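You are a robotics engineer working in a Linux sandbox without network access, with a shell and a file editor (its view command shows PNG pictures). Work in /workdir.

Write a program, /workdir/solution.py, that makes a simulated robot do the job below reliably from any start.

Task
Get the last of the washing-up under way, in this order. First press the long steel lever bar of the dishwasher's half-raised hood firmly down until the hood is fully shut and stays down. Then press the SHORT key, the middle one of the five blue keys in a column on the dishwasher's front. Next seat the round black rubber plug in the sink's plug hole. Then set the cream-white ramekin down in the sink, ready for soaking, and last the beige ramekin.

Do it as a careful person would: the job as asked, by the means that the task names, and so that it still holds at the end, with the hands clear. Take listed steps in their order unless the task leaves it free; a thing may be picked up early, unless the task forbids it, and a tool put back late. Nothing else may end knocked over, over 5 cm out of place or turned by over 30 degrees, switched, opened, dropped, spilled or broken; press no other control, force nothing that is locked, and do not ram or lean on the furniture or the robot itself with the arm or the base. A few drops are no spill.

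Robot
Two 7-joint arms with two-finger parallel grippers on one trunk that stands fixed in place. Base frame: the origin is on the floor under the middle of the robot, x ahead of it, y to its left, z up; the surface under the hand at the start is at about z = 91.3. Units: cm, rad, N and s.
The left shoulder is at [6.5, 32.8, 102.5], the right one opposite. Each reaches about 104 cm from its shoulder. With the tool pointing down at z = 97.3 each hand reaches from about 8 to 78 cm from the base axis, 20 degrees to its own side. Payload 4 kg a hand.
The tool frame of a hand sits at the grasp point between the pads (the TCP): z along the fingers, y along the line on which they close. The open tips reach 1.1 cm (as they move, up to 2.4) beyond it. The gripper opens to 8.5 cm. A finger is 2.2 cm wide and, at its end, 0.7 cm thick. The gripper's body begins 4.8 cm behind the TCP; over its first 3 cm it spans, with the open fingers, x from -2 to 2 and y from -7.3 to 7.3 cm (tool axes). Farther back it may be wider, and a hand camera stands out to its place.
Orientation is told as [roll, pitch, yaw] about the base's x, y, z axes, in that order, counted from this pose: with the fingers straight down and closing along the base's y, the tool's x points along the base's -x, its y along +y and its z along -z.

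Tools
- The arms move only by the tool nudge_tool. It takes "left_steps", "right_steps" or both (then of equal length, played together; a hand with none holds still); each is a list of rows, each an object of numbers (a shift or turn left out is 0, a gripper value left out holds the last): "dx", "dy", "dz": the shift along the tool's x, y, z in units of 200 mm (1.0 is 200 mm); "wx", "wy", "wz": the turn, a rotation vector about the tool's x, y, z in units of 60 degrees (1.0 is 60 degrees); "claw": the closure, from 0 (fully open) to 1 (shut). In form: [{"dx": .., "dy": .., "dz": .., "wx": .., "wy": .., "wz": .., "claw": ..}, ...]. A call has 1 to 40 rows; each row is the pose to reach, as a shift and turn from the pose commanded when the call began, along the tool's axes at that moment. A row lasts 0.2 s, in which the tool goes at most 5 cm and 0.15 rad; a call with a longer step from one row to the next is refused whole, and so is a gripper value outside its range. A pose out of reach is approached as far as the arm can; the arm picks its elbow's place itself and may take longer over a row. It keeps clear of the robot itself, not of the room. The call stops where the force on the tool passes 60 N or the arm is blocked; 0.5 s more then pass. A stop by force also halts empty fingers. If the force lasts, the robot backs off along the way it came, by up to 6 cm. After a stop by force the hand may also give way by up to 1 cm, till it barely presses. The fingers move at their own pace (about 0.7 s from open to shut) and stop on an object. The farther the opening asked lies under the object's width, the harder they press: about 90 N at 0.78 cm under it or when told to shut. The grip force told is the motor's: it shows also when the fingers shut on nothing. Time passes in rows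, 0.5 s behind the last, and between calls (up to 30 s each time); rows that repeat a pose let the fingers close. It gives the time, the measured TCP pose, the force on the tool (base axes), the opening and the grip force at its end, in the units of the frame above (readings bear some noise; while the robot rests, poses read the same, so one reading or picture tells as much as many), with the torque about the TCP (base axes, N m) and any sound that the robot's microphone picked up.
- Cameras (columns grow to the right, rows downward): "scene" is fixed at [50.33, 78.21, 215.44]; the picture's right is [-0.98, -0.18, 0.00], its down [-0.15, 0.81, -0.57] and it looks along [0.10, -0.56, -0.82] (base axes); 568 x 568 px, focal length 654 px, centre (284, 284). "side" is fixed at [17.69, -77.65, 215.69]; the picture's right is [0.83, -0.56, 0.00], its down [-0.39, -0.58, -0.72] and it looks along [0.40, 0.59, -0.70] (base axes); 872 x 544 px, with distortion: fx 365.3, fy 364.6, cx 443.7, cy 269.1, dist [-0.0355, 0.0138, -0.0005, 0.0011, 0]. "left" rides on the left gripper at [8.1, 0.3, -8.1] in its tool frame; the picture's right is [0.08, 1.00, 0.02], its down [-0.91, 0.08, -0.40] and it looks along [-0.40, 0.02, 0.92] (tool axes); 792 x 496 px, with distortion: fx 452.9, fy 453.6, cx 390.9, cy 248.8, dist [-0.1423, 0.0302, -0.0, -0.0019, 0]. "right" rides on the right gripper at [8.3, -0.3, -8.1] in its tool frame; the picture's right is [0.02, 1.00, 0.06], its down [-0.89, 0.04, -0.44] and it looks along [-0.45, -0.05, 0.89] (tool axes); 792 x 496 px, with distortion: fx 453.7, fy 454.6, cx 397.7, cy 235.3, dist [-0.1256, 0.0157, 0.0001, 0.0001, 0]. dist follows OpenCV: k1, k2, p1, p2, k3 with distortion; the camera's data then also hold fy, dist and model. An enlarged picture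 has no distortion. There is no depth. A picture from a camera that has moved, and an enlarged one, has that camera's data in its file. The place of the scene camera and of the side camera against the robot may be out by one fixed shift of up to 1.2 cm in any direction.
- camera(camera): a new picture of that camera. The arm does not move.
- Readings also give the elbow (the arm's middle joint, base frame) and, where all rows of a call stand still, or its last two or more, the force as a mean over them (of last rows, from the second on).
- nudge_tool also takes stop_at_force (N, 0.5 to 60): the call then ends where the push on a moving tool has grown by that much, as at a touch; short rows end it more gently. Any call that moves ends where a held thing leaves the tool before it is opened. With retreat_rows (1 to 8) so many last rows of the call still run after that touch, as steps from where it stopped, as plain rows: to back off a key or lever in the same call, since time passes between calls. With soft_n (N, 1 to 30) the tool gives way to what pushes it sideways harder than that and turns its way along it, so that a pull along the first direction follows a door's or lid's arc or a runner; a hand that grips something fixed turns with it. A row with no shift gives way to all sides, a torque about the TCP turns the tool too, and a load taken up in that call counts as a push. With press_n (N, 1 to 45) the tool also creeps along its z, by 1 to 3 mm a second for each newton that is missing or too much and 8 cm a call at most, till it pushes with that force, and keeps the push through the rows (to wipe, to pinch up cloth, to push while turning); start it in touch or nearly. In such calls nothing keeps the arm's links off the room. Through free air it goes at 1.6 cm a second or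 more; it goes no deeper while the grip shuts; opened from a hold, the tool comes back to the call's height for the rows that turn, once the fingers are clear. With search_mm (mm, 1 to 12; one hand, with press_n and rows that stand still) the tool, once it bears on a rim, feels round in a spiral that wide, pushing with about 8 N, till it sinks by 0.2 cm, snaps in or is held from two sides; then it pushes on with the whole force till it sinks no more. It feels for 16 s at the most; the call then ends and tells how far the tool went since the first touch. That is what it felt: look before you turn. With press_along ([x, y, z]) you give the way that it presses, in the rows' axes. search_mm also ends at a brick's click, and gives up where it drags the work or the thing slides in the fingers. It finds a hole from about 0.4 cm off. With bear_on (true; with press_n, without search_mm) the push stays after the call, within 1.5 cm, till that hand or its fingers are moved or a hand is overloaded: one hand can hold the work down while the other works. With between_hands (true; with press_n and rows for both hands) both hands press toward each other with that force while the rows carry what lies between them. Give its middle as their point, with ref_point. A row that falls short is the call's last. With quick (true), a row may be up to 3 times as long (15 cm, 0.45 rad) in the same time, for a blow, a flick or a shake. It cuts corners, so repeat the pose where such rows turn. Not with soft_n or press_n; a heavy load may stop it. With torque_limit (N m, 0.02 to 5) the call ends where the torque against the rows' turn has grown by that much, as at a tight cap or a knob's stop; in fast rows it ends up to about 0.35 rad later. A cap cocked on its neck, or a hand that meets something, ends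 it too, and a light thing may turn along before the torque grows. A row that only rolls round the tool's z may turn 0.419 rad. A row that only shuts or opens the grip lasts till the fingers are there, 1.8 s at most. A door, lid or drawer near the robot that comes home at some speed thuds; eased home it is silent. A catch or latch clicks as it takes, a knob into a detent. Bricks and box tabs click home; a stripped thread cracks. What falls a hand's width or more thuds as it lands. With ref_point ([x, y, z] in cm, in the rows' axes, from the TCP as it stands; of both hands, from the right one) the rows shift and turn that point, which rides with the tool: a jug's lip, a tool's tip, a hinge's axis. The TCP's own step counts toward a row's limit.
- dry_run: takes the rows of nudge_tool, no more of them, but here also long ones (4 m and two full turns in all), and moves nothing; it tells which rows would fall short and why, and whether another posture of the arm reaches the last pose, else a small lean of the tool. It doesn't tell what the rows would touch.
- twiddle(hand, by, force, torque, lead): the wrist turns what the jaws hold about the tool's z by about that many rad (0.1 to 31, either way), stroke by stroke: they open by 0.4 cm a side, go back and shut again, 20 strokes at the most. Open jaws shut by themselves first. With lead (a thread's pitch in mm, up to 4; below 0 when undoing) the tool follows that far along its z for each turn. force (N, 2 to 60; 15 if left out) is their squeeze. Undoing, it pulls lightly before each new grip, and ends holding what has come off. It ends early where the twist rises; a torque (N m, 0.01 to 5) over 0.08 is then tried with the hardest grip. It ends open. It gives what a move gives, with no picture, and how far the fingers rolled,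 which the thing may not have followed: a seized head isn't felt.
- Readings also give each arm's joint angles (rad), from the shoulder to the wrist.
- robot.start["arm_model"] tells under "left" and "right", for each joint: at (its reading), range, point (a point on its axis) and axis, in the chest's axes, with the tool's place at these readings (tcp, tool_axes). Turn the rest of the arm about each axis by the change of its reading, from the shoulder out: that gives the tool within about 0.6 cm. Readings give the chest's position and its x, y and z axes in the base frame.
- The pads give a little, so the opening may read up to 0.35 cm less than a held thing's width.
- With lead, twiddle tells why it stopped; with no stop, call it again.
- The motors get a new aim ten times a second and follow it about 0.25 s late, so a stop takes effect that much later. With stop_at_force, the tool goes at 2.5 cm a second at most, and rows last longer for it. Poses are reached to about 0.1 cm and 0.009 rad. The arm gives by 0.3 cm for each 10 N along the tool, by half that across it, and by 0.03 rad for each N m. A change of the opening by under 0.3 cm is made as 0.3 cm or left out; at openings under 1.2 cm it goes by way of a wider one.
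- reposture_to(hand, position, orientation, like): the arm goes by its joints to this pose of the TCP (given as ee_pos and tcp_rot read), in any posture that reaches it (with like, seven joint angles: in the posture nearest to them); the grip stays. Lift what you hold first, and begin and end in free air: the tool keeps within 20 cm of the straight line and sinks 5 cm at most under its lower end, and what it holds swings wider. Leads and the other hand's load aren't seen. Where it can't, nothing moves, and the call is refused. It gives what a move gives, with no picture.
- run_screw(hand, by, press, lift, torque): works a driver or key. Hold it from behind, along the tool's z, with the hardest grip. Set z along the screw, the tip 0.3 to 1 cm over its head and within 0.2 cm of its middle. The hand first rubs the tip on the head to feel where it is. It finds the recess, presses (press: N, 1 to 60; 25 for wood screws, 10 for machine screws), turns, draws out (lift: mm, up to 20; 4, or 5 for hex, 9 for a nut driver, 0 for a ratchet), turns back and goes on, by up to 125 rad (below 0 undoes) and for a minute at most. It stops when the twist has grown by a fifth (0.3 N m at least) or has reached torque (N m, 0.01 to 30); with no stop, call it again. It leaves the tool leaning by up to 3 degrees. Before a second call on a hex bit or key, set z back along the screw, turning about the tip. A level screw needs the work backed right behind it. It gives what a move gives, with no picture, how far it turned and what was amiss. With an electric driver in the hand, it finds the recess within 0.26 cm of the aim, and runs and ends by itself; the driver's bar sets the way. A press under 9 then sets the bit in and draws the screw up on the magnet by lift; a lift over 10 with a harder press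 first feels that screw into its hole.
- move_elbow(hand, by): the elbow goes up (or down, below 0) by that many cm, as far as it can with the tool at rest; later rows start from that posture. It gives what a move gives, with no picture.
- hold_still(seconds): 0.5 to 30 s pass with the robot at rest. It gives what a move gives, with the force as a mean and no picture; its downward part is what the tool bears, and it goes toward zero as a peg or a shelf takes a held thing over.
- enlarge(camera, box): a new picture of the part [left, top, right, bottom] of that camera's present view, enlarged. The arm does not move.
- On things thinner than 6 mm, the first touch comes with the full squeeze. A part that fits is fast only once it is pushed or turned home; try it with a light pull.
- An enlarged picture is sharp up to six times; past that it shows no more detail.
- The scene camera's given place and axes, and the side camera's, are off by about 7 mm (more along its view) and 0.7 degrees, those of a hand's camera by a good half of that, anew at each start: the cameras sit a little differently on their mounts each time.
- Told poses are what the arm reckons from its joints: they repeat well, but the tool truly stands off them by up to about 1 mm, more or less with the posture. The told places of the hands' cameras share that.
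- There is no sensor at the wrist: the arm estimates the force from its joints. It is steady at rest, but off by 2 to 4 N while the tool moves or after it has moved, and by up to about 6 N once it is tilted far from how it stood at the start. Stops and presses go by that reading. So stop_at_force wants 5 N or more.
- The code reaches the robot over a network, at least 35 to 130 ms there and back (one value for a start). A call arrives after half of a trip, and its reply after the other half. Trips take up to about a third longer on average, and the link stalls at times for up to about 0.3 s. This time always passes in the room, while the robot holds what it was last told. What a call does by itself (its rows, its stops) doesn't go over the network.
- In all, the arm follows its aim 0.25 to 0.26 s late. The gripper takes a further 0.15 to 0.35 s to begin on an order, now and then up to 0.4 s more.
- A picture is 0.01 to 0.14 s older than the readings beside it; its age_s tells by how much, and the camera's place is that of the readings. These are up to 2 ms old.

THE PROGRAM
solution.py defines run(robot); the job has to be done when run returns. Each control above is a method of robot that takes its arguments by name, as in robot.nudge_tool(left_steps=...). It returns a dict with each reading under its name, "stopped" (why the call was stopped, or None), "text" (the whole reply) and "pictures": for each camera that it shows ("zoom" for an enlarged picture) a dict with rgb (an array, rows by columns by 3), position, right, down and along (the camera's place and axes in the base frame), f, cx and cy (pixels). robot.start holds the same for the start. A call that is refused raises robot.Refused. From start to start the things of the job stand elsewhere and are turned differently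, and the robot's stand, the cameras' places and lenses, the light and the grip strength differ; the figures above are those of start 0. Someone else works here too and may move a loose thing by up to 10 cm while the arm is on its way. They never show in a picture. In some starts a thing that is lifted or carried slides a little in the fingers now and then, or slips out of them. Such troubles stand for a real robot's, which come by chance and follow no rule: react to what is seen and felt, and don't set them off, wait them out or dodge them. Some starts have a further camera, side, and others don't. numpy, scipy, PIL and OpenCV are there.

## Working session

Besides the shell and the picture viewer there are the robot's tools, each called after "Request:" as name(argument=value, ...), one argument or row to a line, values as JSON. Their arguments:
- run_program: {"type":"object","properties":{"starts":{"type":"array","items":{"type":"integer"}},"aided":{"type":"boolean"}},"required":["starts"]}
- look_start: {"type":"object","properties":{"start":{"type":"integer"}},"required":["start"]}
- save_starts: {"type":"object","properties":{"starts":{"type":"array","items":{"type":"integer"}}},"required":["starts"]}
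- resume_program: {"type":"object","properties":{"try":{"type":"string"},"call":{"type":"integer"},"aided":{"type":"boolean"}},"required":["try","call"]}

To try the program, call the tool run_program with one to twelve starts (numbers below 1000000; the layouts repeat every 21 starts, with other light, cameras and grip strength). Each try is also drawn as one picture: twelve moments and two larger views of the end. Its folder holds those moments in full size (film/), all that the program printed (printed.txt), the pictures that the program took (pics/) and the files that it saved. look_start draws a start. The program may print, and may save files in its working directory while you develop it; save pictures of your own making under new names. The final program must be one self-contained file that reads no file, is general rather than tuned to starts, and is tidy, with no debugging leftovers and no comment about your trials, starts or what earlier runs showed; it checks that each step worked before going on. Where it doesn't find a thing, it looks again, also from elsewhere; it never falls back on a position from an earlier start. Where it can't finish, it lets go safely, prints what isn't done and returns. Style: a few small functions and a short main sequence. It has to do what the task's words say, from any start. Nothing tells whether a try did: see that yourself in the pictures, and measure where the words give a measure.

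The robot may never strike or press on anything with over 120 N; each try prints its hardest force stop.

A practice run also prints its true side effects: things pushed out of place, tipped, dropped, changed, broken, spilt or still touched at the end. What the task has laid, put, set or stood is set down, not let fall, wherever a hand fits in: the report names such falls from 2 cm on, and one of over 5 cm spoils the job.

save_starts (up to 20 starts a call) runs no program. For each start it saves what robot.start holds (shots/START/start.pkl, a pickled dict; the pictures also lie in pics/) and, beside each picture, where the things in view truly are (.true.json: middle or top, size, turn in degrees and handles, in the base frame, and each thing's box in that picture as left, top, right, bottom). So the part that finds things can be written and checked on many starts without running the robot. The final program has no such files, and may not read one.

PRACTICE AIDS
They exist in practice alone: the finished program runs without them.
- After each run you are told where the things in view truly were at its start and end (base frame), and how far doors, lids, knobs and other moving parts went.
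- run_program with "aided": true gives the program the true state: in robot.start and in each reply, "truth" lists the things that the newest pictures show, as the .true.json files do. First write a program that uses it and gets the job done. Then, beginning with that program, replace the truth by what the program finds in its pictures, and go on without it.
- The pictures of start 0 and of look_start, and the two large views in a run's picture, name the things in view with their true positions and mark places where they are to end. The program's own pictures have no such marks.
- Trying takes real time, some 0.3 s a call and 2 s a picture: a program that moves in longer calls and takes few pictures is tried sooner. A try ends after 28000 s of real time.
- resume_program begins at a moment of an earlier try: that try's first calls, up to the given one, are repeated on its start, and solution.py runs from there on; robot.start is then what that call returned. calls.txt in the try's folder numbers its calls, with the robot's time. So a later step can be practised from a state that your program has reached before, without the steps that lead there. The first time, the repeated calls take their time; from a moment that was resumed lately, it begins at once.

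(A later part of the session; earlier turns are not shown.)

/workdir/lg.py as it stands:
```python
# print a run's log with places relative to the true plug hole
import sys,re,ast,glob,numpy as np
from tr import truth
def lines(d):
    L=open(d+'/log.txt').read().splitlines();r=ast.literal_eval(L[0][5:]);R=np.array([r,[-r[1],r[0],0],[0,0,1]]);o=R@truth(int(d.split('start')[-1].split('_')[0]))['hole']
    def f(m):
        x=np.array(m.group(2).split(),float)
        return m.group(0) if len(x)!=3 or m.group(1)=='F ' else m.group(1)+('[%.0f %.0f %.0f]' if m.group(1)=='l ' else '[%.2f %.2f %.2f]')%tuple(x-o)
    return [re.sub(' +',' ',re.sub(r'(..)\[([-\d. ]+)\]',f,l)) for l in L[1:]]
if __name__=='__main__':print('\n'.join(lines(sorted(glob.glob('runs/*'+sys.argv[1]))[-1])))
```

Request:
run_program(
  starts=[42,43,44,45,46,47,48,49,50,51,52,53],
)

```text
start 42: the program ran to its end; ended at 344 s after 180 calls; force stops 0; side effects: none; picture: runs/009_start42/film.png
truly, at the start (base frame, cm): hood handle middle [102.4, 37.0, 152.0], turned to 30.0 degrees (shut 0.0, open 60.0); short wash key middle [70.7, 28.1, 69.1], slid to -0.0 (shut 0.0, open 0.2); sink plug middle [75.7, -73.0, 92.7], turned 41.0 degrees; plug hole top [73.2, -32.7, 62.4], turned -134.0 degrees; ramekin middle [40.9, -40.4, 92.8], turned -138.0 degrees; sink top [73.2, -32.7, 62.4], turned -134.0 degrees; ramekin middle [51.0, -50.5, 92.8], turned -152.0 degrees; microfibre cloth middle [54.2, -17.3, 92.2], its own corners [[53.5, -5.4, 90.2], [53.1, -6.2, 91.9], [65.8, -17.2, 89.6], [64.7, -16.2, 88.2]], 46% lying open; cutlery basket middle [42.7, -71.1, 98.2], turned -107.0 degrees; microfibre cloth middle [64.5, -7.6, 91.9], its own corners [[60.8, 2.3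, 91.4], [61.8, 1.2, 93.7], [74.1, -9.8, 90.2], [72.3, -6.3, 87.6]], 48% lying open
truly, at the end (base frame, cm): hood handle middle [106.8, 32.8, 126.0], turned to -0.0 degrees (shut 0.0, open 60.0); short wash key middle [70.7, 28.1, 69.1], slid to -0.0 (shut 0.0, open 0.2); sink plug middle [73.3, -32.7, 63.8], turned 99.0 degrees; plug hole top [73.2, -32.7, 62.4], turned -134.0 degrees; ramekin middle [63.1, -37.1, 63.9], turned -70.0 degrees; sink top [73.2, -32.7, 62.4], turned -134.0 degrees; ramekin middle [73.4, -44.1, 63.9], turned -139.0 degrees; drain key middle [70.7, 28.1, 74.3], slid to -0.0 (shut 0.0, open 0.2); long wash key middle [70.7, 28.1, 71.7], slid to -0.0 (shut 0.0, open 0.2); rinse key middle [70.7, 28.1, 66.5], slid to -0.0 (shut 0.0, open 0.2); power key middle [70.7, 28.1, 63.7], slid to -0.0 (shut 0.0, open 0.2); microfibre cloth middle [54.2, -17.3, 92.2], its own corners [[53.5, -5.4, 90.2], [53.1, -6.2, 91.9], [65.8, -17.2, 89.6], [64.7, -16.2, 88.2]], 46% lying open; spray tap spout middle [85.4, -52.8, 127.5], turned to 0.0 degrees (shut 0.0, open 60.0); cutlery basket middle [42.7, -71.1, 98.2], turned -107.0 degrees; microfibre cloth middle [64.5, -7.6, 91.9], its own corners [[60.8, 2.3, 91.4], [61.8, 1.2, 93.7], [74.1, -9.8, 90.2], [72.3, -6.3, 87.6]], 48% lying open; stopcock stop tap middle [74.6, -74.2, 119.0], turned to 85.0 degrees (shut 0.0, open 85.0)
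truly, parts that move: hood handle turns from 0 (shut) to 60 (open) degrees: 30 at the start, -0 to 30 on the way, -0 at the end; short wash key slides from 0 (shut) to 2 (open) mm: -0 at the start, -0 to 2 on the way, -0 at the end; drain key slides from 0 (shut) to 2 (open) mm: -0 at the start, -0 to -0 on the way, -0 at the end; long wash key slides from 0 (shut) to 2 (open) mm: -0 at the start, -0 to -0 on the way, -0 at the end; rinse key slides from 0 (shut) to 2 (open) mm: -0 at the start, -0 to -0 on the way, -0 at the end; power key slides from 0 (shut) to 2 (open) mm: -0 at the start, -0 to -0 on the way, -0 at the end; bin lid turns from 0 (shut) to 93 (open) degrees: -0 at the start, -0 to -0 on the way, -0 at the end; right slide block turns from -2 (shut) to 62 (open) degrees: 30 at the start, -0 to 30 on the way, -0 at the end

start 43: the program ran to its end; ended at 323 s after 184 calls; force stops 0; side effects: none; picture: runs/009_start43/film.png
truly, at the start (base frame, cm): hood handle middle [84.3, 41.5, 151.4], turned to 30.0 degrees (shut 0.0, open 60.0); short wash key middle [53.2, 30.4, 68.5], slid to -0.0 (shut 0.0, open 0.2); sink plug middle [67.6, -70.0, 92.1], turned -106.0 degrees; plug hole top [60.0, -30.0, 61.8], turned -130.0 degrees; ramekin middle [34.9, -45.8, 92.2], turned -113.0 degrees; sink top [60.0, -30.0, 61.8], turned -130.0 degrees; ramekin middle [45.5, -54.6, 92.2], turned -130.0 degrees; microfibre cloth middle [39.9, -16.0, 91.6], its own corners [[38.4, -4.2, 89.6], [38.1, -5.0, 91.3], [51.6, -15.1, 89.0], [50.4, -14.2, 87.6]], 46% lying open; microfibre cloth middle [49.6, -5.5, 91.4], its own corners [[45.2, 4.0, 90.8], [46.3, 3.0, 93.1], [59.3, -7.1, 89.7], [57.3, -3.8, 87.0]], 48% lying open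; cutlery basket middle [26.5, -66.6, 97.6], turned -10.0 degrees; deep insert pan middle [76.1, 28.2, 108.3], turned -130.0 degrees; scouring sponge middle [57.9, 5.1, 93.0]; spray tap spout middle [73.6, -49.3, 126.9], turned to 0.0 degrees (shut 0.0, open 60.0); drain key middle [53.2, 30.4, 73.7], slid to -0.0 (shut 0.0, open 0.2); long wash key middle [53.2, 30.4, 71.1], slid to -0.0 (shut 0.0, open 0.2)
truly, at the end (base frame, cm): hood handle middle [88.9, 37.6, 125.4], turned to -0.0 degrees (shut 0.0, open 60.0); short wash key middle [53.2, 30.4, 68.5], slid to -0.0 (shut 0.0, open 0.2); sink plug middle [60.1, -29.9, 63.3], turned -48.0 degrees; plug hole top [60.0, -30.0, 61.8], turned -130.0 degrees; ramekin middle [48.9, -36.6, 63.3], turned -104.0 degrees; sink top [60.0, -30.0, 61.8], turned -130.0 degrees; ramekin middle [57.8, -41.4, 63.3], turned -123.0 degrees; drain key middle [53.2, 30.4, 73.7], slid to -0.0 (shut 0.0, open 0.2); long wash key middle [53.2, 30.4, 71.1], slid to -0.0 (shut 0.0, open 0.2); rinse key middle [53.2, 30.4, 65.9], slid to -0.0 (shut 0.0, open 0.2); power key middle [53.2, 30.4, 63.1], slid to -0.0 (shut 0.0, open 0.2); microfibre cloth middle [39.9, -16.0, 91.6], its own corners [[38.4, -4.2, 89.6], [38.1, -5.0, 91.3], [51.6, -15.1, 89.0], [50.4, -14.2, 87.6]], 46% lying open; cutlery basket middle [26.5, -66.6, 97.6], turned -10.0 degrees; spray tap spout middle [73.6, -49.3, 126.9], turned to 0.0 degrees (shut 0.0, open 60.0); microfibre cloth middle [49.6, -5.5, 91.4], its own corners [[45.2, 4.0, 90.8], [46.3, 3.0, 93.1], [59.3, -7.1, 89.7], [57.3, -3.8, 87.0]], 48% lying open; chrysanthemum head middle [55.9, 84.5, 65.6], turned -117.0 degrees
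truly, parts that move: hood handle turns from 0 (shut) to 60 (open) degrees: 30 at the start, -0 to 30 on the way, -0 at the end; short wash key slides from 0 (shut) to 2 (open) mm: -0 at the start, -0 to 2 on the way, -0 at the end; spray tap spout turns from 0 (shut) to 60 (open) degrees: 0 at the start, 0 to 0 on the way, 0 at the end; drain key slides from 0 (shut) to 2 (open) mm: -0 at the start, -0 to -0 on the way, -0 at the end; long wash key slides from 0 (shut) to 2 (open) mm: -0 at the start, -0 to -0 on the way, -0 at the end; rinse key slides from 0 (shut) to 2 (open) mm: -0 at the start, -0 to -0 on the way, -0 at the end; power key slides from 0 (shut) to 2 (open) mm: -0 at the start, -0 to -0 on the way, -0 at the end; bin lid turns from 0 (shut) to 93 (open) degrees: 32.5 at the start, 32.5 to 32.5 on the way, 32.5 at the end

start 44: the program ran to its end; ended at 295 s after 163 calls; force stops 0; side effects: none; picture: runs/009_start44/film.png
truly, at the start (base frame, cm): hood handle middle [96.0, 35.4, 151.9], turned to 30.0 degrees (shut 0.0, open 60.0); short wash key middle [64.3, 26.6, 68.9], slid to -0.0 (shut 0.0, open 0.2); sink plug middle [56.6, -63.5, 92.6], turned -134.0 degrees; plug hole top [66.7, -34.2, 62.2], turned -134.0 degrees; ramekin middle [38.6, -46.2, 92.7], turned -134.0 degrees; sink top [66.7, -34.2, 62.2], turned -134.0 degrees; ramekin middle [47.7, -55.2, 92.7], turned -130.0 degrees; microfibre cloth middle [47.7, -18.8, 92.0], its own corners [[47.1, -6.9, 90.1], [46.6, -7.7, 91.8], [59.4, -18.7, 89.5], [58.2, -17.7, 88.1]], 46% lying open; microfibre cloth middle [58.1, -9.1, 91.8], its own corners [[54.4, 0.8, 91.3], [55.4, -0.3, 93.5], [67.6, -11.3, 90.1], [65.9, -7.9, 87.5]], 48% lying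 open; yellow pail middle [20.3, -65.2, 99.4], turned -18.0 degrees
truly, at the end (base frame, cm): hood handle middle [100.4, 31.2, 125.9], turned to -0.0 degrees (shut 0.0, open 60.0); short wash key middle [64.3, 26.6, 68.9], slid to -0.0 (shut 0.0, open 0.2); sink plug middle [66.7, -34.2, 63.7], turned -77.0 degrees; plug hole top [66.7, -34.2, 62.2], turned -134.0 degrees; ramekin middle [56.7, -38.7, 63.8], turned -67.0 degrees; sink top [66.7, -34.2, 62.2], turned -134.0 degrees; ramekin middle [66.6, -45.5, 63.8], turned -122.0 degrees; drain key middle [64.3, 26.6, 74.1], slid to -0.0 (shut 0.0, open 0.2); long wash key middle [64.3, 26.6, 71.5], slid to -0.0 (shut 0.0, open 0.2); rinse key middle [64.3, 26.6, 66.3], slid to -0.0 (shut 0.0, open 0.2); power key middle [64.3, 26.6, 63.5], slid to -0.0 (shut 0.0, open 0.2); microfibre cloth middle [47.7, -18.8, 92.0], its own corners [[47.1, -6.9, 90.1], [46.6, -7.7, 91.8], [59.4, -18.7, 89.5], [58.2, -17.7, 88.1]], 46% lying open; chrysanthemum head middle [71.5, 66.1, 66.4], turned -142.0 degrees; wilted leaves middle [64.0, 72.5, 65.5], turned -142.0 degrees; wilted flower middle [78.1, 69.0, 65.7], turned -143.0 degrees; crumpled paper towel middle [69.0, 78.2, 67.7], turned -143.0 degrees
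truly, parts that move: hood handle turns from 0 (shut) to 60 (open) degrees: 30 at the start, -0 to 30 on the way, -0 at the end; short wash key slides from 0 (shut) to 2 (open) mm: -0 at the start, -0 to 2 on the way, -0 at the end; drain key slides from 0 (shut) to 2 (open) mm: -0 at the start, -0 to -0 on the way, -0 at the end; long wash key slides from 0 (shut) to 2 (open) mm: -0 at the start, -0 to -0 on the way, -0 at the end; rinse key slides from 0 (shut) to 2 (open) mm: -0 at the start, -0 to -0 on the way, -0 at the end; power key slides from 0 (shut) to 2 (open) mm: -0 at the start, -0 to -0 on the way, -0 at the end; right slide block turns from -2 (shut) to 62 (open) degrees: 30 at the start, -0 to 30 on the way, -0 at the end; dishwasher hood slides from 0 (shut) to 495 (open) mm: 243.8 at the start, 0.3 to 243.8 on the way, 0.3 at the end

start 45: the program ran to its end; ended at 345 s after 191 calls; force stops 0; side effects: none; picture: runs/009_start45/film.png
truly, at the start (base frame, cm): hood handle middle [96.6, 36.9, 151.2], turned to 30.0 degrees (shut 0.0, open 60.0); short wash key middle [64.9, 27.8, 68.2], slid to -0.0 (shut 0.0, open 0.2); sink plug middle [73.1, -69.2, 91.9], turned -176.0 degrees; plug hole top [67.9, -32.9, 61.5], turned -134.0 degrees; ramekin middle [37.0, -42.4, 91.9], turned -140.0 degrees; sink top [67.9, -32.9, 61.5], turned -134.0 degrees; ramekin middle [50.9, -55.6, 91.9], turned 134.0 degrees; microfibre cloth middle [48.8, -17.7, 91.3], its own corners [[48.0, -5.8, 89.4], [47.6, -6.6, 91.1], [60.4, -17.5, 88.8], [59.3, -16.5, 87.3]], 46% lying open; funnel middle [21.7, -55.9, 97.0], turned -146.0 degrees; microfibre cloth middle [59.1, -7.9, 91.1], its own corners [[55.3, 1.9, 90.6], [56.3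, 0.9, 92.8], [68.6, -10.0, 89.4], [66.8, -6.6, 86.8]], 48% lying open; mug middle [41.3, -71.7, 95.9], turned -67.0 degrees
truly, at the end (base frame, cm): hood handle middle [101.0, 32.7, 125.2], turned to -0.0 degrees (shut 0.0, open 60.0); short wash key middle [64.9, 27.8, 68.2], slid to -0.0 (shut 0.0, open 0.2); sink plug middle [68.1, -32.8, 63.0], turned -117.0 degrees; plug hole top [67.9, -32.9, 61.5], turned -134.0 degrees; ramekin middle [56.6, -38.8, 63.0], turned -131.0 degrees; sink top [67.9, -32.9, 61.5], turned -134.0 degrees; ramekin middle [68.0, -44.2, 63.0], turned 142.0 degrees; drain key middle [64.9, 27.8, 73.4], slid to -0.0 (shut 0.0, open 0.2); long wash key middle [64.9, 27.8, 70.8], slid to -0.0 (shut 0.0, open 0.2); rinse key middle [64.9, 27.8, 65.6], slid to -0.0 (shut 0.0, open 0.2); power key middle [64.9, 27.8, 62.8], slid to -0.0 (shut 0.0, open 0.2); microfibre cloth middle [48.8, -17.7, 91.3], its own corners [[48.0, -5.8, 89.4], [47.6, -6.6, 91.1], [60.4, -17.5, 88.8], [59.3, -16.5, 87.3]], 46% lying open; chrysanthemum head middle [71.2, 69.4, 65.9], turned -141.0 degrees; funnel middle [21.7, -55.9, 97.0], turned -146.0 degrees; mug middle [41.3, -71.7, 95.9], turned -67.0 degrees; spray tap spout middle [80.2, -53.0, 126.6], turned to 0.0 degrees (shut 0.0, open 60.0)
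truly, parts that move: hood handle turns from 0 (shut) to 60 (open) degrees: 30 at the start, -0 to 30 on the way, -0 at the end; short wash key slides from 0 (shut) to 2 (open) mm: -0 at the start, -0 to 2 on the way, -0 at the end; drain key slides from 0 (shut) to 2 (open) mm: -0 at the start, -0 to -0 on the way, -0 at the end; long wash key slides from 0 (shut) to 2 (open) mm: -0 at the start, -0 to -0 on the way, -0 at the end; rinse key slides from 0 (shut) to 2 (open) mm: -0 at the start, -0 to -0 on the way, -0 at the end; power key slides from 0 (shut) to 2 (open) mm: -0 at the start, -0 to -0 on the way, -0 at the end; right slide block turns from -2 (shut) to 62 (open) degrees: 30 at the start, -0 to 30 on the way, -0 at the end; dishwasher hood slides from 0 (shut) to 495 (open) mm: 243.8 at the start, 0.3 to 243.8 on the way, 0.3 at the end

start 46: the program ran to its end; ended at 339 s after 191 calls; force stops 0; side effects: none; picture: runs/009_start46/film.png
truly, at the start (base frame, cm): hood handle middle [94.1, 35.8, 151.4], turned to 30.0 degrees (shut 0.0, open 60.0); short wash key middle [62.4, 26.6, 68.4], slid to -0.0 (shut 0.0, open 0.2); sink plug middle [74.6, -63.4, 92.1], turned -22.0 degrees; plug hole top [65.4, -34.1, 61.8], turned -134.0 degrees; ramekin middle [43.9, -52.5, 92.2], turned -134.0 degrees; sink top [65.4, -34.1, 61.8], turned -134.0 degrees; ramekin middle [53.3, -61.5, 92.2], turned -134.0 degrees; microfibre cloth middle [46.2, -18.9, 91.5], its own corners [[45.5, -7.0, 89.6], [45.1, -7.8, 91.3], [57.9, -18.7, 89.0], [56.8, -17.7, 87.6]], 46% lying open; funnel middle [19.4, -55.5, 97.8], turned 127.0 degrees; overflow pipe middle [33.4, -66.4, 101.7], turned -166.0 degrees; microfibre cloth middle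 [56.5, -9.1, 91.3], its own corners [[52.7, 0.8, 90.8], [53.8, -0.3, 93.1], [66.1, -11.2, 89.6], [64.3, -7.8, 87.0]], 48% lying open
truly, at the end (base frame, cm): hood handle middle [98.5, 31.6, 125.4], turned to -0.0 degrees (shut 0.0, open 60.0); short wash key middle [62.4, 26.6, 68.4], slid to -0.0 (shut 0.0, open 0.2); sink plug middle [65.6, -34.0, 63.2], turned 34.0 degrees; plug hole top [65.4, -34.1, 61.8], turned -134.0 degrees; ramekin middle [59.5, -42.6, 63.3], turned -132.0 degrees; sink top [65.4, -34.1, 61.8], turned -134.0 degrees; ramekin middle [75.4, -38.2, 63.3], turned 78.0 degrees; drain key middle [62.4, 26.6, 73.6], slid to -0.0 (shut 0.0, open 0.2); long wash key middle [62.4, 26.6, 71.0], slid to -0.0 (shut 0.0, open 0.2); rinse key middle [62.4, 26.6, 65.9], slid to -0.0 (shut 0.0, open 0.2); power key middle [62.4, 26.6, 63.1], slid to -0.0 (shut 0.0, open 0.2); microfibre cloth middle [46.2, -18.9, 91.5], its own corners [[45.5, -7.0, 89.6], [45.1, -7.8, 91.3], [57.9, -18.7, 89.0], [56.8, -17.7, 87.6]], 46% lying open; overflow pipe middle [33.4, -66.4, 101.7], turned -166.0 degrees; funnel middle [19.4, -55.5, 97.8], turned 127.0 degrees; spray tap spout middle [77.7, -54.2, 126.8], turned to 0.0 degrees (shut 0.0, open 60.0); microfibre cloth middle [56.5, -9.1, 91.3], its own corners [[52.7, 0.8, 90.8], [53.8, -0.3, 93.1], [66.1, -11.2, 89.6], [64.3, -7.8, 87.0]], 48% lying open
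truly, parts that move: hood handle turns from 0 (shut) to 60 (open) degrees: 30 at the start, -0 to 30 on the way, -0 at the end; short wash key slides from 0 (shut) to 2 (open) mm: -0 at the start, -0 to 2 on the way, -0 at the end; drain key slides from 0 (shut) to 2 (open) mm: -0 at the start, -0 to -0 on the way, -0 at the end; long wash key slides from 0 (shut) to 2 (open) mm: -0 at the start, -0 to -0 on the way, -0 at the end; rinse key slides from 0 (shut) to 2 (open) mm: -0 at the start, -0 to -0 on the way, -0 at the end; power key slides from 0 (shut) to 2 (open) mm: -0 at the start, -0 to -0 on the way, -0 at the end; right slide block turns from -2 (shut) to 62 (open) degrees: 30 at the start, -0 to 30 on the way, -0 at the end; dishwasher hood slides from 0 (shut) to 495 (open) mm: 140.3 at the start, 26.7 to 140.3 on the way, 26.7 at the end

start 47: the program ran to its end; ended at 340 s after 180 calls; force stops 0; side effects: none; picture: runs/009_start47/film.png
truly, at the start (base frame, cm): hood handle middle [97.4, 32.8, 151.8], turned to 30.0 degrees (shut 0.0, open 60.0); short wash key middle [65.4, 25.0, 68.8], slid to -0.0 (shut 0.0, open 0.2); sink plug middle [71.3, -68.5, 92.5], turned -73.0 degrees; plug hole top [65.8, -35.8, 62.1], turned -136.0 degrees; ramekin middle [36.5, -46.1, 92.6], turned -114.0 degrees; sink top [65.8, -35.8, 62.1], turned -136.0 degrees; ramekin middle [50.1, -60.2, 92.6], turned -135.0 degrees; microfibre cloth middle [47.3, -19.8, 91.9], its own corners [[47.1, -7.9, 90.0], [46.6, -8.7, 91.7], [59.0, -20.1, 89.4], [57.9, -19.1, 88.0]], 46% lying open; microfibre cloth middle [58.0, -10.4, 91.7], its own corners [[54.6, -0.5, 91.2], [55.6, -1.6, 93.4], [67.5, -13.0, 90.0], [65.8, -9.5, 87.4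]], 48% lying open; yellow pail middle [26.1, -67.7, 99.6], turned -155.0 degrees
truly, at the end (base frame, cm): hood handle middle [101.6, 28.4, 125.8], turned to -0.0 degrees (shut 0.0, open 60.0); short wash key middle [65.4, 25.0, 68.8], slid to -0.0 (shut 0.0, open 0.2); sink plug middle [65.9, -35.8, 63.6], turned -16.0 degrees; plug hole top [65.8, -35.8, 62.1], turned -136.0 degrees; ramekin middle [54.2, -41.1, 63.7], turned -105.0 degrees; sink top [65.8, -35.8, 62.1], turned -136.0 degrees; ramekin middle [65.5, -47.1, 63.7], turned -128.0 degrees; drain key middle [65.4, 25.0, 74.0], slid to -0.0 (shut 0.0, open 0.2); long wash key middle [65.4, 25.0, 71.4], slid to -0.0 (shut 0.0, open 0.2); rinse key middle [65.4, 25.0, 66.2], slid to -0.0 (shut 0.0, open 0.2); power key middle [65.4, 25.0, 63.4], slid to -0.0 (shut 0.0, open 0.2); microfibre cloth middle [47.3, -19.8, 91.9], its own corners [[47.1, -7.9, 90.0], [46.6, -8.7, 91.7], [59.0, -20.1, 89.4], [57.9, -19.1, 88.0]], 46% lying open; chrysanthemum head middle [66.6, 71.4, 67.1], turned -144.0 degrees; wilted leaves middle [59.8, 77.5, 66.0], turned -144.0 degrees; yellow pail middle [26.1, -67.7, 99.6], turned -155.0 degrees; wilted flower middle [72.5, 74.3, 66.4], turned -146.0 degrees
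truly, parts that move: hood handle turns from 0 (shut) to 60 (open) degrees: 30 at the start, -0 to 30 on the way, -0 at the end; short wash key slides from 0 (shut) to 2 (open) mm: -0 at the start, -0 to 1.5 on the way, -0 at the end; drain key slides from 0 (shut) to 2 (open) mm: -0 at the start, -0 to -0 on the way, -0 at the end; long wash key slides from 0 (shut) to 2 (open) mm: -0 at the start, -0 to -0 on the way, -0 at the end; rinse key slides from 0 (shut) to 2 (open) mm: -0 at the start, -0 to -0 on the way, -0 at the end; power key slides from 0 (shut) to 2 (open) mm: -0 at the start, -0 to -0 on the way, -0 at the end; right slide block turns from -2 (shut) to 62 (open) degrees: 30 at the start, -0 to 30 on the way, -0 at the end; dishwasher hood slides from 0 (shut) to 495 (open) mm: 243.8 at the start, 0.3 to 243.8 on the way, 0.3 at the end

start 48: the program ran to its end; ended at 308 s after 167 calls; force stops 0; side effects: none; picture: runs/009_start48/film.png
truly, at the start (base frame, cm): hood handle middle [96.3, 43.1, 152.4], turned to 30.0 degrees (shut 0.0, open 60.0); short wash key middle [65.2, 32.3, 69.4], slid to -0.0 (shut 0.0, open 0.2); sink plug middle [64.0, -58.7, 93.1], turned -131.0 degrees; plug hole top [71.5, -28.2, 62.7], turned -131.0 degrees; ramekin middle [44.3, -42.1, 93.1], turned -124.0 degrees; sink top [71.5, -28.2, 62.7], turned -131.0 degrees; ramekin middle [73.4, -66.5, 93.1], turned -145.0 degrees; microfibre cloth middle [51.5, -14.1, 92.5], its own corners [[50.1, -2.2, 90.6], [49.8, -3.0, 92.3], [63.2, -13.2, 90.0], [62.0, -12.3, 88.5]], 46% lying open; microfibre cloth middle [61.3, -3.7, 92.3], its own corners [[56.9, 5.9, 91.7], [58.0, 4.9, 94.0], [70.9, -5.3, 90.6], [69.0, -2.0, 88.0]],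 48% lying open
truly, at the end (base frame, cm): hood handle middle [100.9, 39.2, 126.4], turned to -0.0 degrees (shut 0.0, open 60.0); short wash key middle [65.2, 32.3, 69.4], slid to -0.0 (shut 0.0, open 0.2); sink plug middle [71.7, -28.2, 64.2], turned -74.0 degrees; plug hole top [71.5, -28.2, 62.7], turned -131.0 degrees; ramekin middle [63.2, -34.6, 64.2], turned -87.0 degrees; sink top [71.5, -28.2, 62.7], turned -131.0 degrees; ramekin middle [76.8, -37.8, 64.2], turned -127.0 degrees; drain key middle [65.2, 32.3, 74.6], slid to -0.0 (shut 0.0, open 0.2); long wash key middle [65.2, 32.3, 72.0], slid to -0.0 (shut 0.0, open 0.2); rinse key middle [65.2, 32.3, 66.8], slid to -0.0 (shut 0.0, open 0.2); power key middle [65.2, 32.3, 64.0], slid to -0.0 (shut 0.0, open 0.2); microfibre cloth middle [51.5, -14.1, 92.5], its own corners [[50.1, -2.2, 90.6], [49.8, -3.0, 92.3], [63.2, -13.2, 90.0], [62.0, -12.3, 88.5]], 46% lying open; chrysanthemum head middle [67.7, 74.8, 67.1], turned -138.0 degrees; wilted leaves middle [59.9, 80.5, 66.0], turned -138.0 degrees; wilted flower middle [74.2, 78.0, 66.2], turned -138.0 degrees; spray tap spout middle [84.9, -47.6, 127.8], turned to 0.0 degrees (shut 0.0, open 60.0)
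truly, parts that move: hood handle turns from 0 (shut) to 60 (open) degrees: 30 at the start, -0 to 30 on the way, -0 at the end; short wash key slides from 0 (shut) to 2 (open) mm: -0 at the start, -0 to 1.8 on the way, -0 at the end; drain key slides from 0 (shut) to 2 (open) mm: -0 at the start, -0 to -0 on the way, -0 at the end; long wash key slides from 0 (shut) to 2 (open) mm: -0 at the start, -0 to -0 on the way, -0 at the end; rinse key slides from 0 (shut) to 2 (open) mm: -0 at the start, -0 to -0 on the way, -0 at the end; power key slides from 0 (shut) to 2 (open) mm: -0 at the start, -0 to -0 on the way, -0 at the end; right slide block turns from -2 (shut) to 62 (open) degrees: 30 at the start, -0 to 30 on the way, -0 at the end; dishwasher hood slides from 0 (shut) to 495 (open) mm: 243.8 at the start, 0.3 to 243.8 on the way, 0.3 at the end

start 49: the program ran to its end; ended at 319 s after 170 calls; force stops 0; side effects: none; picture: runs/009_start49/film.png
truly, at the start (base frame, cm): hood handle middle [102.2, 22.6, 151.2], turned to 30.0 degrees (shut 0.0, open 60.0); short wash key middle [69.8, 16.9, 68.2], slid to -0.0 (shut 0.0, open 0.2); sink plug middle [58.6, -78.1, 91.9], turned 41.0 degrees; plug hole top [66.3, -43.8, 61.5], turned -140.0 degrees; ramekin middle [42.3, -59.2, 91.9], turned 120.0 degrees; sink top [66.3, -43.8, 61.5], turned -140.0 degrees; ramekin middle [48.4, -66.5, 91.9], turned -146.0 degrees; microfibre cloth middle [48.9, -26.7, 91.3], its own corners [[49.4, -14.8, 89.3], [48.9, -15.5, 91.1], [60.5, -27.7, 88.8], [59.4, -26.6, 87.3]], 46% lying open; microfibre cloth middle [60.1, -18.0, 91.1], its own corners [[57.4, -7.8, 90.5], [58.3, -9.0, 92.8], [69.4, -21.2, 89.4], [68.0, -17.6, 86.8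]], 48% lying open; lid middle [28.3, -72.2, 103.5], turned -160.0 degrees; stain powder tub middle [28.3, -72.2, 97.4], turned -160.0 degrees
truly, at the end (base frame, cm): hood handle middle [106.1, 17.9, 125.1], turned to -0.0 degrees (shut 0.0, open 60.0); short wash key middle [69.8, 16.9, 68.2], slid to -0.0 (shut 0.0, open 0.2); sink plug middle [66.5, -43.8, 63.0], turned 96.0 degrees; plug hole top [66.3, -43.8, 61.5], turned -140.0 degrees; ramekin middle [61.1, -53.2, 63.0], turned 128.0 degrees; sink top [66.3, -43.8, 61.5], turned -140.0 degrees; ramekin middle [75.7, -48.8, 63.0], turned -108.0 degrees; drain key middle [69.8, 16.9, 73.4], slid to -0.0 (shut 0.0, open 0.2); long wash key middle [69.8, 16.9, 70.8], slid to -0.0 (shut 0.0, open 0.2); rinse key middle [69.8, 16.9, 65.6], slid to -0.0 (shut 0.0, open 0.2); power key middle [69.8, 16.9, 62.8], slid to -0.0 (shut 0.0, open 0.2); microfibre cloth middle [48.9, -26.7, 91.3], its own corners [[49.4, -14.8, 89.3], [48.9, -15.5, 91.1], [60.5, -27.7, 88.8], [59.4, -26.6, 87.3]], 46% lying open; lid middle [28.3, -72.2, 103.5], turned -160.0 degrees; chrysanthemum head middle [80.4, 57.6, 65.7], turned -147.0 degrees; wilted leaves middle [73.6, 64.6, 64.8], turned -147.0 degrees; stain powder tub middle [28.3, -72.2, 97.4], turned -160.0 degrees
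truly, parts that move: hood handle turns from 0 (shut) to 60 (open) degrees: 30 at the start, -0 to 30 on the way, -0 at the end; short wash key slides from 0 (shut) to 2 (open) mm: -0 at the start, -0 to 2 on the way, -0 at the end; drain key slides from 0 (shut) to 2 (open) mm: -0 at the start, -0 to -0 on the way, -0 at the end; long wash key slides from 0 (shut) to 2 (open) mm: -0 at the start, -0 to -0 on the way, -0 at the end; rinse key slides from 0 (shut) to 2 (open) mm: -0 at the start, -0 to -0 on the way, -0 at the end; power key slides from 0 (shut) to 2 (open) mm: -0 at the start, -0 to -0 on the way, -0 at the end; right slide block turns from -2 (shut) to 62 (open) degrees: 30 at the start, -0 to 30 on the way, -0 at the end; dishwasher hood slides from 0 (shut) to 495 (open) mm: 243.8 at the start, 0.3 to 243.8 on the way, 0.3 at the end

start 50: the program ran to its end; ended at 329 s after 170 calls; force stops 0; side effects: none; picture: runs/009_start50/film.png
truly, at the start (base frame, cm): hood handle middle [100.1, 18.9, 151.1], turned to 30.0 degrees (shut 0.0, open 60.0); short wash key middle [67.6, 13.7, 68.1], slid to -0.0 (shut 0.0, open 0.2); sink plug middle [57.5, -83.5, 91.8], turned -78.0 degrees; plug hole top [63.1, -46.9, 61.4], turned -141.0 degrees; ramekin middle [26.9, -46.6, 91.8], turned 49.0 degrees; sink top [63.1, -46.9, 61.4], turned -141.0 degrees; ramekin middle [46.0, -70.1, 91.8], turned -70.0 degrees; microfibre cloth middle [46.0, -29.5, 91.2], its own corners [[46.7, -17.6, 89.2], [46.2, -18.3, 91.0], [57.6, -30.7, 88.7], [56.5, -29.6, 87.2]], 46% lying open; microfibre cloth middle [57.4, -21.0, 91.0], its own corners [[54.8, -10.8, 90.4], [55.7, -12.0, 92.7], [66.6, -24.3, 89.3], [65.2, -20.7, 86.7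]], 48% lying open; overflow pipe middle [23.5, -63.5, 101.4], turned -88.0 degrees; scouring sponge middle [67.5, -12.1, 92.6]
truly, at the end (base frame, cm): hood handle middle [104.0, 14.2, 125.0], turned to -0.0 degrees (shut 0.0, open 60.0); short wash key middle [67.6, 13.7, 68.1], slid to -0.0 (shut 0.0, open 0.2); sink plug middle [63.2, -47.0, 63.0], turned -20.0 degrees; plug hole top [63.1, -46.9, 61.4], turned -141.0 degrees; ramekin middle [51.1, -51.4, 62.9], turned 57.0 degrees; sink top [63.1, -46.9, 61.4], turned -141.0 degrees; ramekin middle [61.9, -58.2, 62.9], turned -64.0 degrees; drain key middle [67.6, 13.7, 73.3], slid to -0.0 (shut 0.0, open 0.2); long wash key middle [67.6, 13.7, 70.7], slid to -0.0 (shut 0.0, open 0.2); overflow pipe middle [23.5, -63.5, 101.4], turned -88.0 degrees; rinse key middle [67.6, 13.7, 65.5], slid to -0.0 (shut 0.0, open 0.2); power key middle [67.6, 13.7, 62.7], slid to -0.0 (shut 0.0, open 0.2); microfibre cloth middle [46.0, -29.5, 91.2], its own corners [[46.7, -17.6, 89.2], [46.2, -18.3, 91.0], [57.6, -30.7, 88.7], [56.5, -29.6, 87.2]], 46% lying open; mug middle [31.8, -81.1, 95.8], turned -70.0 degrees; spray tap spout middle [72.9, -68.4, 126.5], turned to 0.0 degrees (shut 0.0, open 60.0); crumpled paper towel middle [77.1, 65.8, 66.7], turned -148.0 degrees
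truly, parts that move: hood handle turns from 0 (shut) to 60 (open) degrees: 30 at the start, -0 to 30 on the way, -0 at the end; short wash key slides from 0 (shut) to 2 (open) mm: -0 at the start, -0 to 2 on the way, -0 at the end; drain key slides from 0 (shut) to 2 (open) mm: -0 at the start, -0 to -0 on the way, -0 at the end; long wash key slides from 0 (shut) to 2 (open) mm: -0 at the start, -0 to -0 on the way, -0 at the end; rinse key slides from 0 (shut) to 2 (open) mm: -0 at the start, -0 to -0 on the way, -0 at the end; power key slides from 0 (shut) to 2 (open) mm: -0 at the start, -0 to -0 on the way, -0 at the end; right slide block turns from -2 (shut) to 62 (open) degrees: 30 at the start, -0 to 30 on the way, -0 at the end; dishwasher hood slides from 0 (shut) to 495 (open) mm: 243.8 at the start, 0.3 to 243.8 on the way, 0.3 at the end

start 51: the program ran to its end; ended at 327 s after 182 calls; force stops 0; side effects: none; picture: runs/009_start51/film.png
truly, at the start (base frame, cm): hood handle middle [97.9, 22.2, 152.9], turned to 30.0 degrees (shut 0.0, open 60.0); short wash key middle [65.6, 15.8, 70.0], slid to -0.0 (shut 0.0, open 0.2); sink plug middle [64.2, -79.8, 93.6], turned -65.0 degrees; plug hole top [63.3, -44.9, 63.3], turned -139.0 degrees; ramekin middle [31.5, -51.6, 93.7], turned -147.0 degrees; sink top [63.3, -44.9, 63.3], turned -139.0 degrees; ramekin middle [42.1, -63.1, 93.7], turned 46.0 degrees; microfibre cloth middle [45.5, -28.1, 93.0], its own corners [[45.8, -16.2, 91.1], [45.3, -16.9, 92.8], [57.1, -28.9, 90.5], [56.1, -27.9, 89.1]], 46% lying open; microfibre cloth middle [56.6, -19.2, 92.8], its own corners [[53.7, -9.1, 92.3], [54.6, -10.2, 94.6], [65.9, -22.2, 91.1], [64.5, -18.6, 88.5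]], 48% lying open; tumbler middle [18.7, -66.4, 97.5], turned -23.0 degrees; scouring sponge middle [66.4, -9.9, 94.5]
truly, at the end (base frame, cm): hood handle middle [101.9, 17.6, 126.9], turned to -0.0 degrees (shut 0.0, open 60.0); short wash key middle [65.6, 15.8, 70.0], slid to -0.0 (shut 0.0, open 0.2); sink plug middle [63.5, -44.7, 64.7], turned -8.0 degrees; plug hole top [63.3, -44.9, 63.3], turned -139.0 degrees; ramekin middle [51.5, -49.6, 64.8], turned -139.0 degrees; sink top [63.3, -44.9, 63.3], turned -139.0 degrees; ramekin middle [62.2, -56.1, 64.8], turned 44.0 degrees; drain key middle [65.6, 15.8, 75.2], slid to -0.0 (shut 0.0, open 0.2); long wash key middle [65.6, 15.8, 72.6], slid to -0.0 (shut 0.0, open 0.2); rinse key middle [65.6, 15.8, 67.4], slid to -0.0 (shut 0.0, open 0.2); power key middle [65.6, 15.8, 64.6], slid to -0.0 (shut 0.0, open 0.2); chrysanthemum head middle [74.4, 53.0, 68.1], turned -146.0 degrees; microfibre cloth middle [45.5, -28.1, 93.0], its own corners [[45.8, -16.2, 91.1], [45.3, -16.9, 92.8], [57.1, -28.9, 90.5], [56.1, -27.9, 89.1]], 46% lying open; wilted leaves middle [67.4, 59.8, 67.1], turned -146.0 degrees; tumbler middle [18.7, -66.4, 97.5], turned -23.0 degrees; wilted flower middle [81.3, 55.4, 67.5], turned -146.0 degrees
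truly, parts that move: hood handle turns from 0 (shut) to 60 (open) degrees: 30 at the start, -0 to 30 on the way, -0 at the end; short wash key slides from 0 (shut) to 2 (open) mm: -0 at the start, -0 to 2 on the way, -0 at the end; drain key slides from 0 (shut) to 2 (open) mm: -0 at the start, -0 to -0 on the way, -0 at the end; long wash key slides from 0 (shut) to 2 (open) mm: -0 at the start, -0 to -0 on the way, -0 at the end; rinse key slides from 0 (shut) to 2 (open) mm: -0 at the start, -0 to -0 on the way, -0 at the end; power key slides from 0 (shut) to 2 (open) mm: -0 at the start, -0 to -0 on the way, -0 at the end; right slide block turns from -2 (shut) to 62 (open) degrees: 30 at the start, -0 to 30 on the way, -0 at the end; dishwasher hood slides from 0 (shut) to 495 (open) mm: 141 at the start, 0.3 to 141 on the way, 0.3 at the end

start 52: the program ran to its end; ended at 337 s after 195 calls; force stops 0; side effects: none; picture: runs/009_start52/film.png
truly, at the start (base frame, cm): hood handle middle [92.3, 41.6, 151.6], turned to 30.0 degrees (shut 0.0, open 60.0); short wash key middle [60.9, 31.5, 68.6], slid to -0.0 (shut 0.0, open 0.2); sink plug middle [80.6, -60.0, 92.2], turned -3.0 degrees; plug hole top [65.7, -29.1, 61.9], turned -132.0 degrees; ramekin middle [42.3, -46.0, 92.3], turned -134.0 degrees; sink top [65.7, -29.1, 61.9], turned -132.0 degrees; ramekin middle [51.4, -54.2, 92.3], turned -132.0 degrees; microfibre cloth middle [46.1, -14.5, 91.7], its own corners [[45.0, -2.6, 89.7], [44.6, -3.4, 91.4], [57.8, -13.9, 89.2], [56.6, -13.0, 87.7]], 46% lying open; lid middle [17.7, -56.0, 103.9], turned -59.0 degrees; stain powder tub middle [17.7, -56.0, 97.8], turned -59.0 degrees; microfibre cloth middle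 [56.1, -4.4, 91.5], its own corners [[52.0, 5.3, 90.9], [53.1, 4.3, 93.2], [65.7, -6.2, 89.8], [63.8, -2.9, 87.2]], 48% lying open; scouring sponge middle [64.8, 6.0, 93.1]
truly, at the end (base frame, cm): hood handle middle [96.8, 37.5, 125.5], turned to -0.0 degrees (shut 0.0, open 60.0); short wash key middle [60.9, 31.5, 68.6], slid to -0.0 (shut 0.0, open 0.2); sink plug middle [65.8, -28.9, 63.4], turned 64.0 degrees; plug hole top [65.7, -29.1, 61.9], turned -132.0 degrees; ramekin middle [57.3, -35.1, 63.4], turned -109.0 degrees; sink top [65.7, -29.1, 61.9], turned -132.0 degrees; ramekin middle [66.0, -40.3, 63.4], turned -131.0 degrees; drain key middle [60.9, 31.5, 73.8], slid to -0.0 (shut 0.0, open 0.2); long wash key middle [60.9, 31.5, 71.2], slid to -0.0 (shut 0.0, open 0.2); rinse key middle [60.9, 31.5, 66.0], slid to -0.0 (shut 0.0, open 0.2); power key middle [60.9, 31.5, 63.2], slid to -0.0 (shut 0.0, open 0.2); microfibre cloth middle [46.1, -14.5, 91.7], its own corners [[45.0, -2.6, 89.7], [44.6, -3.4, 91.4], [57.8, -13.9, 89.2], [56.6, -13.0, 87.7]], 46% lying open; lid middle [17.7, -56.0, 103.9], turned -59.0 degrees; spray tap spout middle [78.7, -48.8, 127.0], turned to 0.0 degrees (shut 0.0, open 60.0); stain powder tub middle [17.7, -56.0, 97.8], turned -59.0 degrees; microfibre cloth middle [56.1, -4.4, 91.5], its own corners [[52.0, 5.3, 90.9], [53.1, 4.3, 93.2], [65.7, -6.2, 89.8], [63.8, -2.9, 87.2]], 48% lying open
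truly, parts that move: hood handle turns from 0 (shut) to 60 (open) degrees: 30 at the start, -0 to 30 on the way, -0 at the end; short wash key slides from 0 (shut) to 2 (open) mm: -0 at the start, -0 to 2 on the way, -0 at the end; drain key slides from 0 (shut) to 2 (open) mm: -0 at the start, -0 to -0 on the way, -0 at the end; long wash key slides from 0 (shut) to 2 (open) mm: -0 at the start, -0 to -0 on the way, -0 at the end; rinse key slides from 0 (shut) to 2 (open) mm: -0 at the start, -0 to -0 on the way, -0 at the end; power key slides from 0 (shut) to 2 (open) mm: -0 at the start, -0 to -0 on the way, -0 at the end; right slide block turns from -2 (shut) to 62 (open) degrees: 30 at the start, -0 to 30 on the way, -0 at the end; dishwasher hood slides from 0 (shut) to 495 (open) mm: 140.4 at the start, 0.3 to 140.4 on the way, 0.3 at the end

start 53: the program ran to its end; ended at 331 s after 181 calls; force stops 0; side effects: none; picture: runs/009_start53/film.png
truly, at the start (base frame, cm): hood handle middle [93.7, 44.8, 151.7], turned to 30.0 degrees (shut 0.0, open 60.0); short wash key middle [62.9, 32.9, 68.8], slid to -0.0 (shut 0.0, open 0.2); sink plug middle [85.5, -53.6, 92.4], turned -139.0 degrees; plug hole top [71.2, -27.3, 62.1], turned -129.0 degrees; ramekin middle [45.8, -43.0, 92.5], turned 49.0 degrees; sink top [71.2, -27.3, 62.1], turned -129.0 degrees; ramekin middle [56.3, -51.6, 92.5], turned -135.0 degrees; cutlery basket middle [29.0, -54.2, 97.9], turned -133.0 degrees; microfibre cloth middle [50.8, -13.8, 91.9], its own corners [[49.0, -2.1, 89.9], [48.7, -2.9, 91.6], [62.4, -12.6, 89.3], [61.2, -11.8, 87.9]], 46% lying open; mug middle [44.5, -68.5, 96.4], turned 26.0 degrees; microfibre cloth middle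 [60.2, -3.2, 91.6], its own corners [[55.5, 6.3, 91.1], [56.7, 5.3, 93.4], [69.9, -4.5, 89.9], [67.8, -1.2, 87.3]], 48% lying open; scouring sponge middle [68.2, 7.7, 93.3]
truly, at the end (base frame, cm): hood handle middle [98.4, 41.0, 125.7], turned to -0.0 degrees (shut 0.0, open 60.0); short wash key middle [62.9, 32.9, 68.8], slid to -0.0 (shut 0.0, open 0.2); sink plug middle [71.4, -27.2, 63.5], turned -82.0 degrees; plug hole top [71.2, -27.3, 62.1], turned -129.0 degrees; ramekin middle [66.4, -36.4, 63.6], turned 57.0 degrees; sink top [71.2, -27.3, 62.1], turned -129.0 degrees; ramekin middle [81.5, -30.5, 63.6], turned -103.0 degrees; drain key middle [62.9, 32.9, 74.0], slid to -0.0 (shut 0.0, open 0.2); long wash key middle [62.9, 32.9, 71.4], slid to -0.0 (shut 0.0, open 0.2); rinse key middle [62.9, 32.9, 66.2], slid to -0.0 (shut 0.0, open 0.2); power key middle [62.9, 32.9, 63.4], slid to -0.0 (shut 0.0, open 0.2); microfibre cloth middle [50.8, -13.8, 91.9], its own corners [[49.0, -2.1, 89.9], [48.7, -2.9, 91.6], [62.4, -12.6, 89.3], [61.2, -11.8, 87.9]], 46% lying open; chrysanthemum head middle [65.5, 74.9, 66.5], turned -136.0 degrees; wilted leaves middle [57.4, 80.5, 65.4], turned -136.0 degrees; cutlery basket middle [29.0, -54.2, 97.9], turned -133.0 degrees; wilted flower middle [71.8, 78.5, 65.5], turned -136.0 degrees
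truly, parts that move: hood handle turns from 0 (shut) to 60 (open) degrees: 30 at the start, -0 to 30 on the way, -0 at the end; short wash key slides from 0 (shut) to 2 (open) mm: -0 at the start, -0 to 1.3 on the way, -0 at the end; drain key slides from 0 (shut) to 2 (open) mm: -0 at the start, -0 to -0 on the way, -0 at the end; long wash key slides from 0 (shut) to 2 (open) mm: -0 at the start, -0 to -0 on the way, -0 at the end; rinse key slides from 0 (shut) to 2 (open) mm: -0 at the start, -0 to -0 on the way, -0 at the end; power key slides from 0 (shut) to 2 (open) mm: -0 at the start, -0 to -0 on the way, -0 at the end; right slide block turns from -2 (shut) to 62 (open) degrees: 30 at the start, -0 to 30 on the way, -0 at the end; dishwasher hood slides from 0 (shut) to 495 (open) mm: 243.8 at the start, 0.3 to 243.8 on the way, 0.3 at the end
```

```bash
cd /workdir && cat runs/009_*/printed.txt | head; for s in 46 45 51; do echo == $s; python3 lg.py 009_start$s | sed 's/ q .* el/ el/' | sed -n '/lever_bar/,/lever_bar/p' | cut -c1-200 | head -22; done; ls runs/009_start46/pics | grep png | tr '\n' ' '; ls runs/009_start46/film
```

```text
== 46
>> lever_bar -> [-60.24 49.54 90.66]
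34 nudge_ l 47.2 [-67.89 46.78 91.83] F [ 1. 1. -2.] w 8.51 el [-92 8 83] 
35 nudge_ l 51.6 [-60.49 49.40 90.62] F [ 1. 1. -3.] w 8.51 el [-94 11 82] 
36 nudge_ l 53.6 [-60.51 49.40 90.94] F [1. 2. 2.] w 2.49 el [-94 10 82] 
37 nudge_ l 60.9 [-60.29 49.40 81.02] F [7. 8. 8.] w 2.49 el [-84 8 82] 
38 nudge_ l 68.3 [-58.89 49.42 71.03] F [ 8. -2. 7.] w 2.49 el [-98 12 82] 
39 nudge_ l 75.7 [-56.38 49.42 61.53] F [8. 3. 8.] w 2.49 el [-104 24 76] 
40 nudge_ l 83.0 [-52.65 49.46 52.12] F [10. 1. 4.] w 2.49 el [-102 38 66] 
41 nudge_ l 89.3 [-50.70 49.46 48.34] F [-2. -0. -1.] w 2.49 el [-100 44 58] STOP row 29 (left hand): the force on the tool changed by as much as was asked; the 
42 nudge_ l 91.0 [-50.63 49.57 48.23] F [ 1. 0. -1.] w 8.51 el [-100 44 58] 
>> press_bar_down -> True
43 nudge_ l 93.0 [-59.24 46.21 44.43] F [ 1. 0. -4.] w 8.51 el [-108 42 55] 
44 nudge_ l 95.9 [-62.26 49.69 62.39] F [ 1. 0. -2.] w 8.51 el [-94 12 82] 
46 camera
47 nudge_ l 98.8 [-64.21 49.75 48.42] F [-1. 1. -2.] w 8.51 el [-106 20 77] 
49 camera
>> lever_bar -> [-49.60 49.74 48.62]
== 45
>> lever_bar -> [-59.38 50.09 90.79]
34 nudge_ l 48.0 [-67.03 47.35 92.00] F [-3. 0. -2.] w 8.51 el [-96 9 82] 
35 nudge_ l 52.5 [-59.69 49.94 90.77] F [-3. 0. -1.] w 8.51 el [-96 12 82] 
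36 nudge_ l 54.5 [-59.66 49.93 90.95] F [-3. 1. 2.] w 2.5 el [-96 12 82] 
37 nudge_ l 62.0 [-59.48 49.91 81.15] F [5. 9. 9.] w 2.5 el [-95 8 82] 
38 nudge_ l 69.3 [-58.10 49.91 71.19] F [ 6. -1. 8.] w 2.5 el [-102 13 80] 
39 nudge_ l 76.7 [-55.58 49.93 61.64] F [ 4. -1. 9.] w 2.5 el [-106 24 76] 
40 nudge_ l 84.3 [-51.76 49.88 52.11] F [6. 2. 4.] w 2.5 el [-103 37 66] 
41 nudge_ l 92.2 [-49.88 49.88 48.58] F [-6. -2. 0.] w 2.5 el [-101 43 56] STOP row 34 (left hand): the arm was blocked (hand on something outside); the comman {'heard': 'thud'}
42 nudge_ l 94.2 [-49.81 49.98 48.52] F [-4. 0. -1.] w 8.51 el [-100 43 56] 
>> press_bar_down -> True
43 nudge_ l 96.2 [-58.31 46.60 44.42] F [-0. 3. -1.] w 8.51 el [-107 42 52] 
44 nudge_ l 99.1 [-61.35 50.28 62.68] F [-2. 0. -2.] w 8.51 el [-96 14 82] 
46 camera
47 nudge_ l 102.0 [-63.42 50.10 48.80] F [-1. 1. -1.] w 8.51 el [-106 21 76] 
49 camera
>> lever_bar -> [-48.79 50.15 48.52]
== 51
>> lever_bar -> [-60.10 49.49 90.56]
34 nudge_ l 47.1 [-67.49 46.84 91.67] F [-0. -1. 4.] w 8.52 el [-102 10 81] 
35 nudge_ l 51.4 [-60.58 49.24 90.56] F [-3. 1. 4.] w 8.52 el [-101 14 81] 
36 nudge_ l 53.1 [-60.59 49.26 90.93] F [-2. 1. 7.] w 2.52 el [-101 14 81] 
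37 nudge_ l 60.4 [-60.40 49.25 81.09] F [ 5. 8. 10.] w 2.48 el [-106 12 80] 
38 nudge_ l 67.8 [-59.02 49.24 71.18] F [ 3. -3. 13.] w 2.48 el [-116 26 72] 
39 nudge_ l 75.1 [-56.53 49.29 61.58] F [ 4. -0. 14.] w 2.48 el [-108 26 76] 
40 nudge_ l 82.5 [-52.75 49.28 51.98] F [ 6. -1. 10.] w 2.48 el [-103 40 67] 
41 nudge_ l 89.9 [-50.70 49.31 48.24] F [-4. -4. 7.] w 2.48 el [-99 48 53] STOP row 34 (left hand): the force on the tool changed by as much as was asked; the {'heard': 'thud'}
42 nudge_ l 92.1 [-50.71 49.31 48.26] F [-1. -1. 6.] w 8.52 el [-99 48 53] 
>> press_bar_down -> True
43 nudge_ l 94.0 [-58.79 46.20 43.33] F [-1. -2. 4.] w 8.52 el [-105 48 48] 
44 nudge_ l 98.1 [-62.23 49.40 62.48] F [1. 0. 1.] w 8.52 el [-100 15 81] 
46 camera
47 nudge_ l 101.6 [-64.29 49.58 48.49] F [-3. -1. 2.] w 8.52 el [-114 25 74] 
49 camera
>> lever_bar -> [-49.60 49.48 48.60]
000_left.png 000_right.png 000_scene.png 000_side.png 006_left.png 009_left.png 013_left.png 017_left.png 021_left.png 024_left.png 028_left.png 033_left.png 036_left.png 040_left.png 060_left.png 063_left.png 077_right.png 081_right.png 084_right.png 088_right.png 091_right.png 094_right.png 099_right.png 102_right.png 106_right.png 109_right.png 116_right.png 121_right.png 134_right.png 150_right.png 168_right.png 175_right.png 178_right.png 195_right.png 201_right.png 205_right.png 221_right.png 00_0s.png
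01_22s.png
02_44s.png
03_68s.png
04_89s.png
05_109s.png
06_143s.png
07_168s.png
08_202s.png
09_239s.png
10_300s.png
11_339s.png
```

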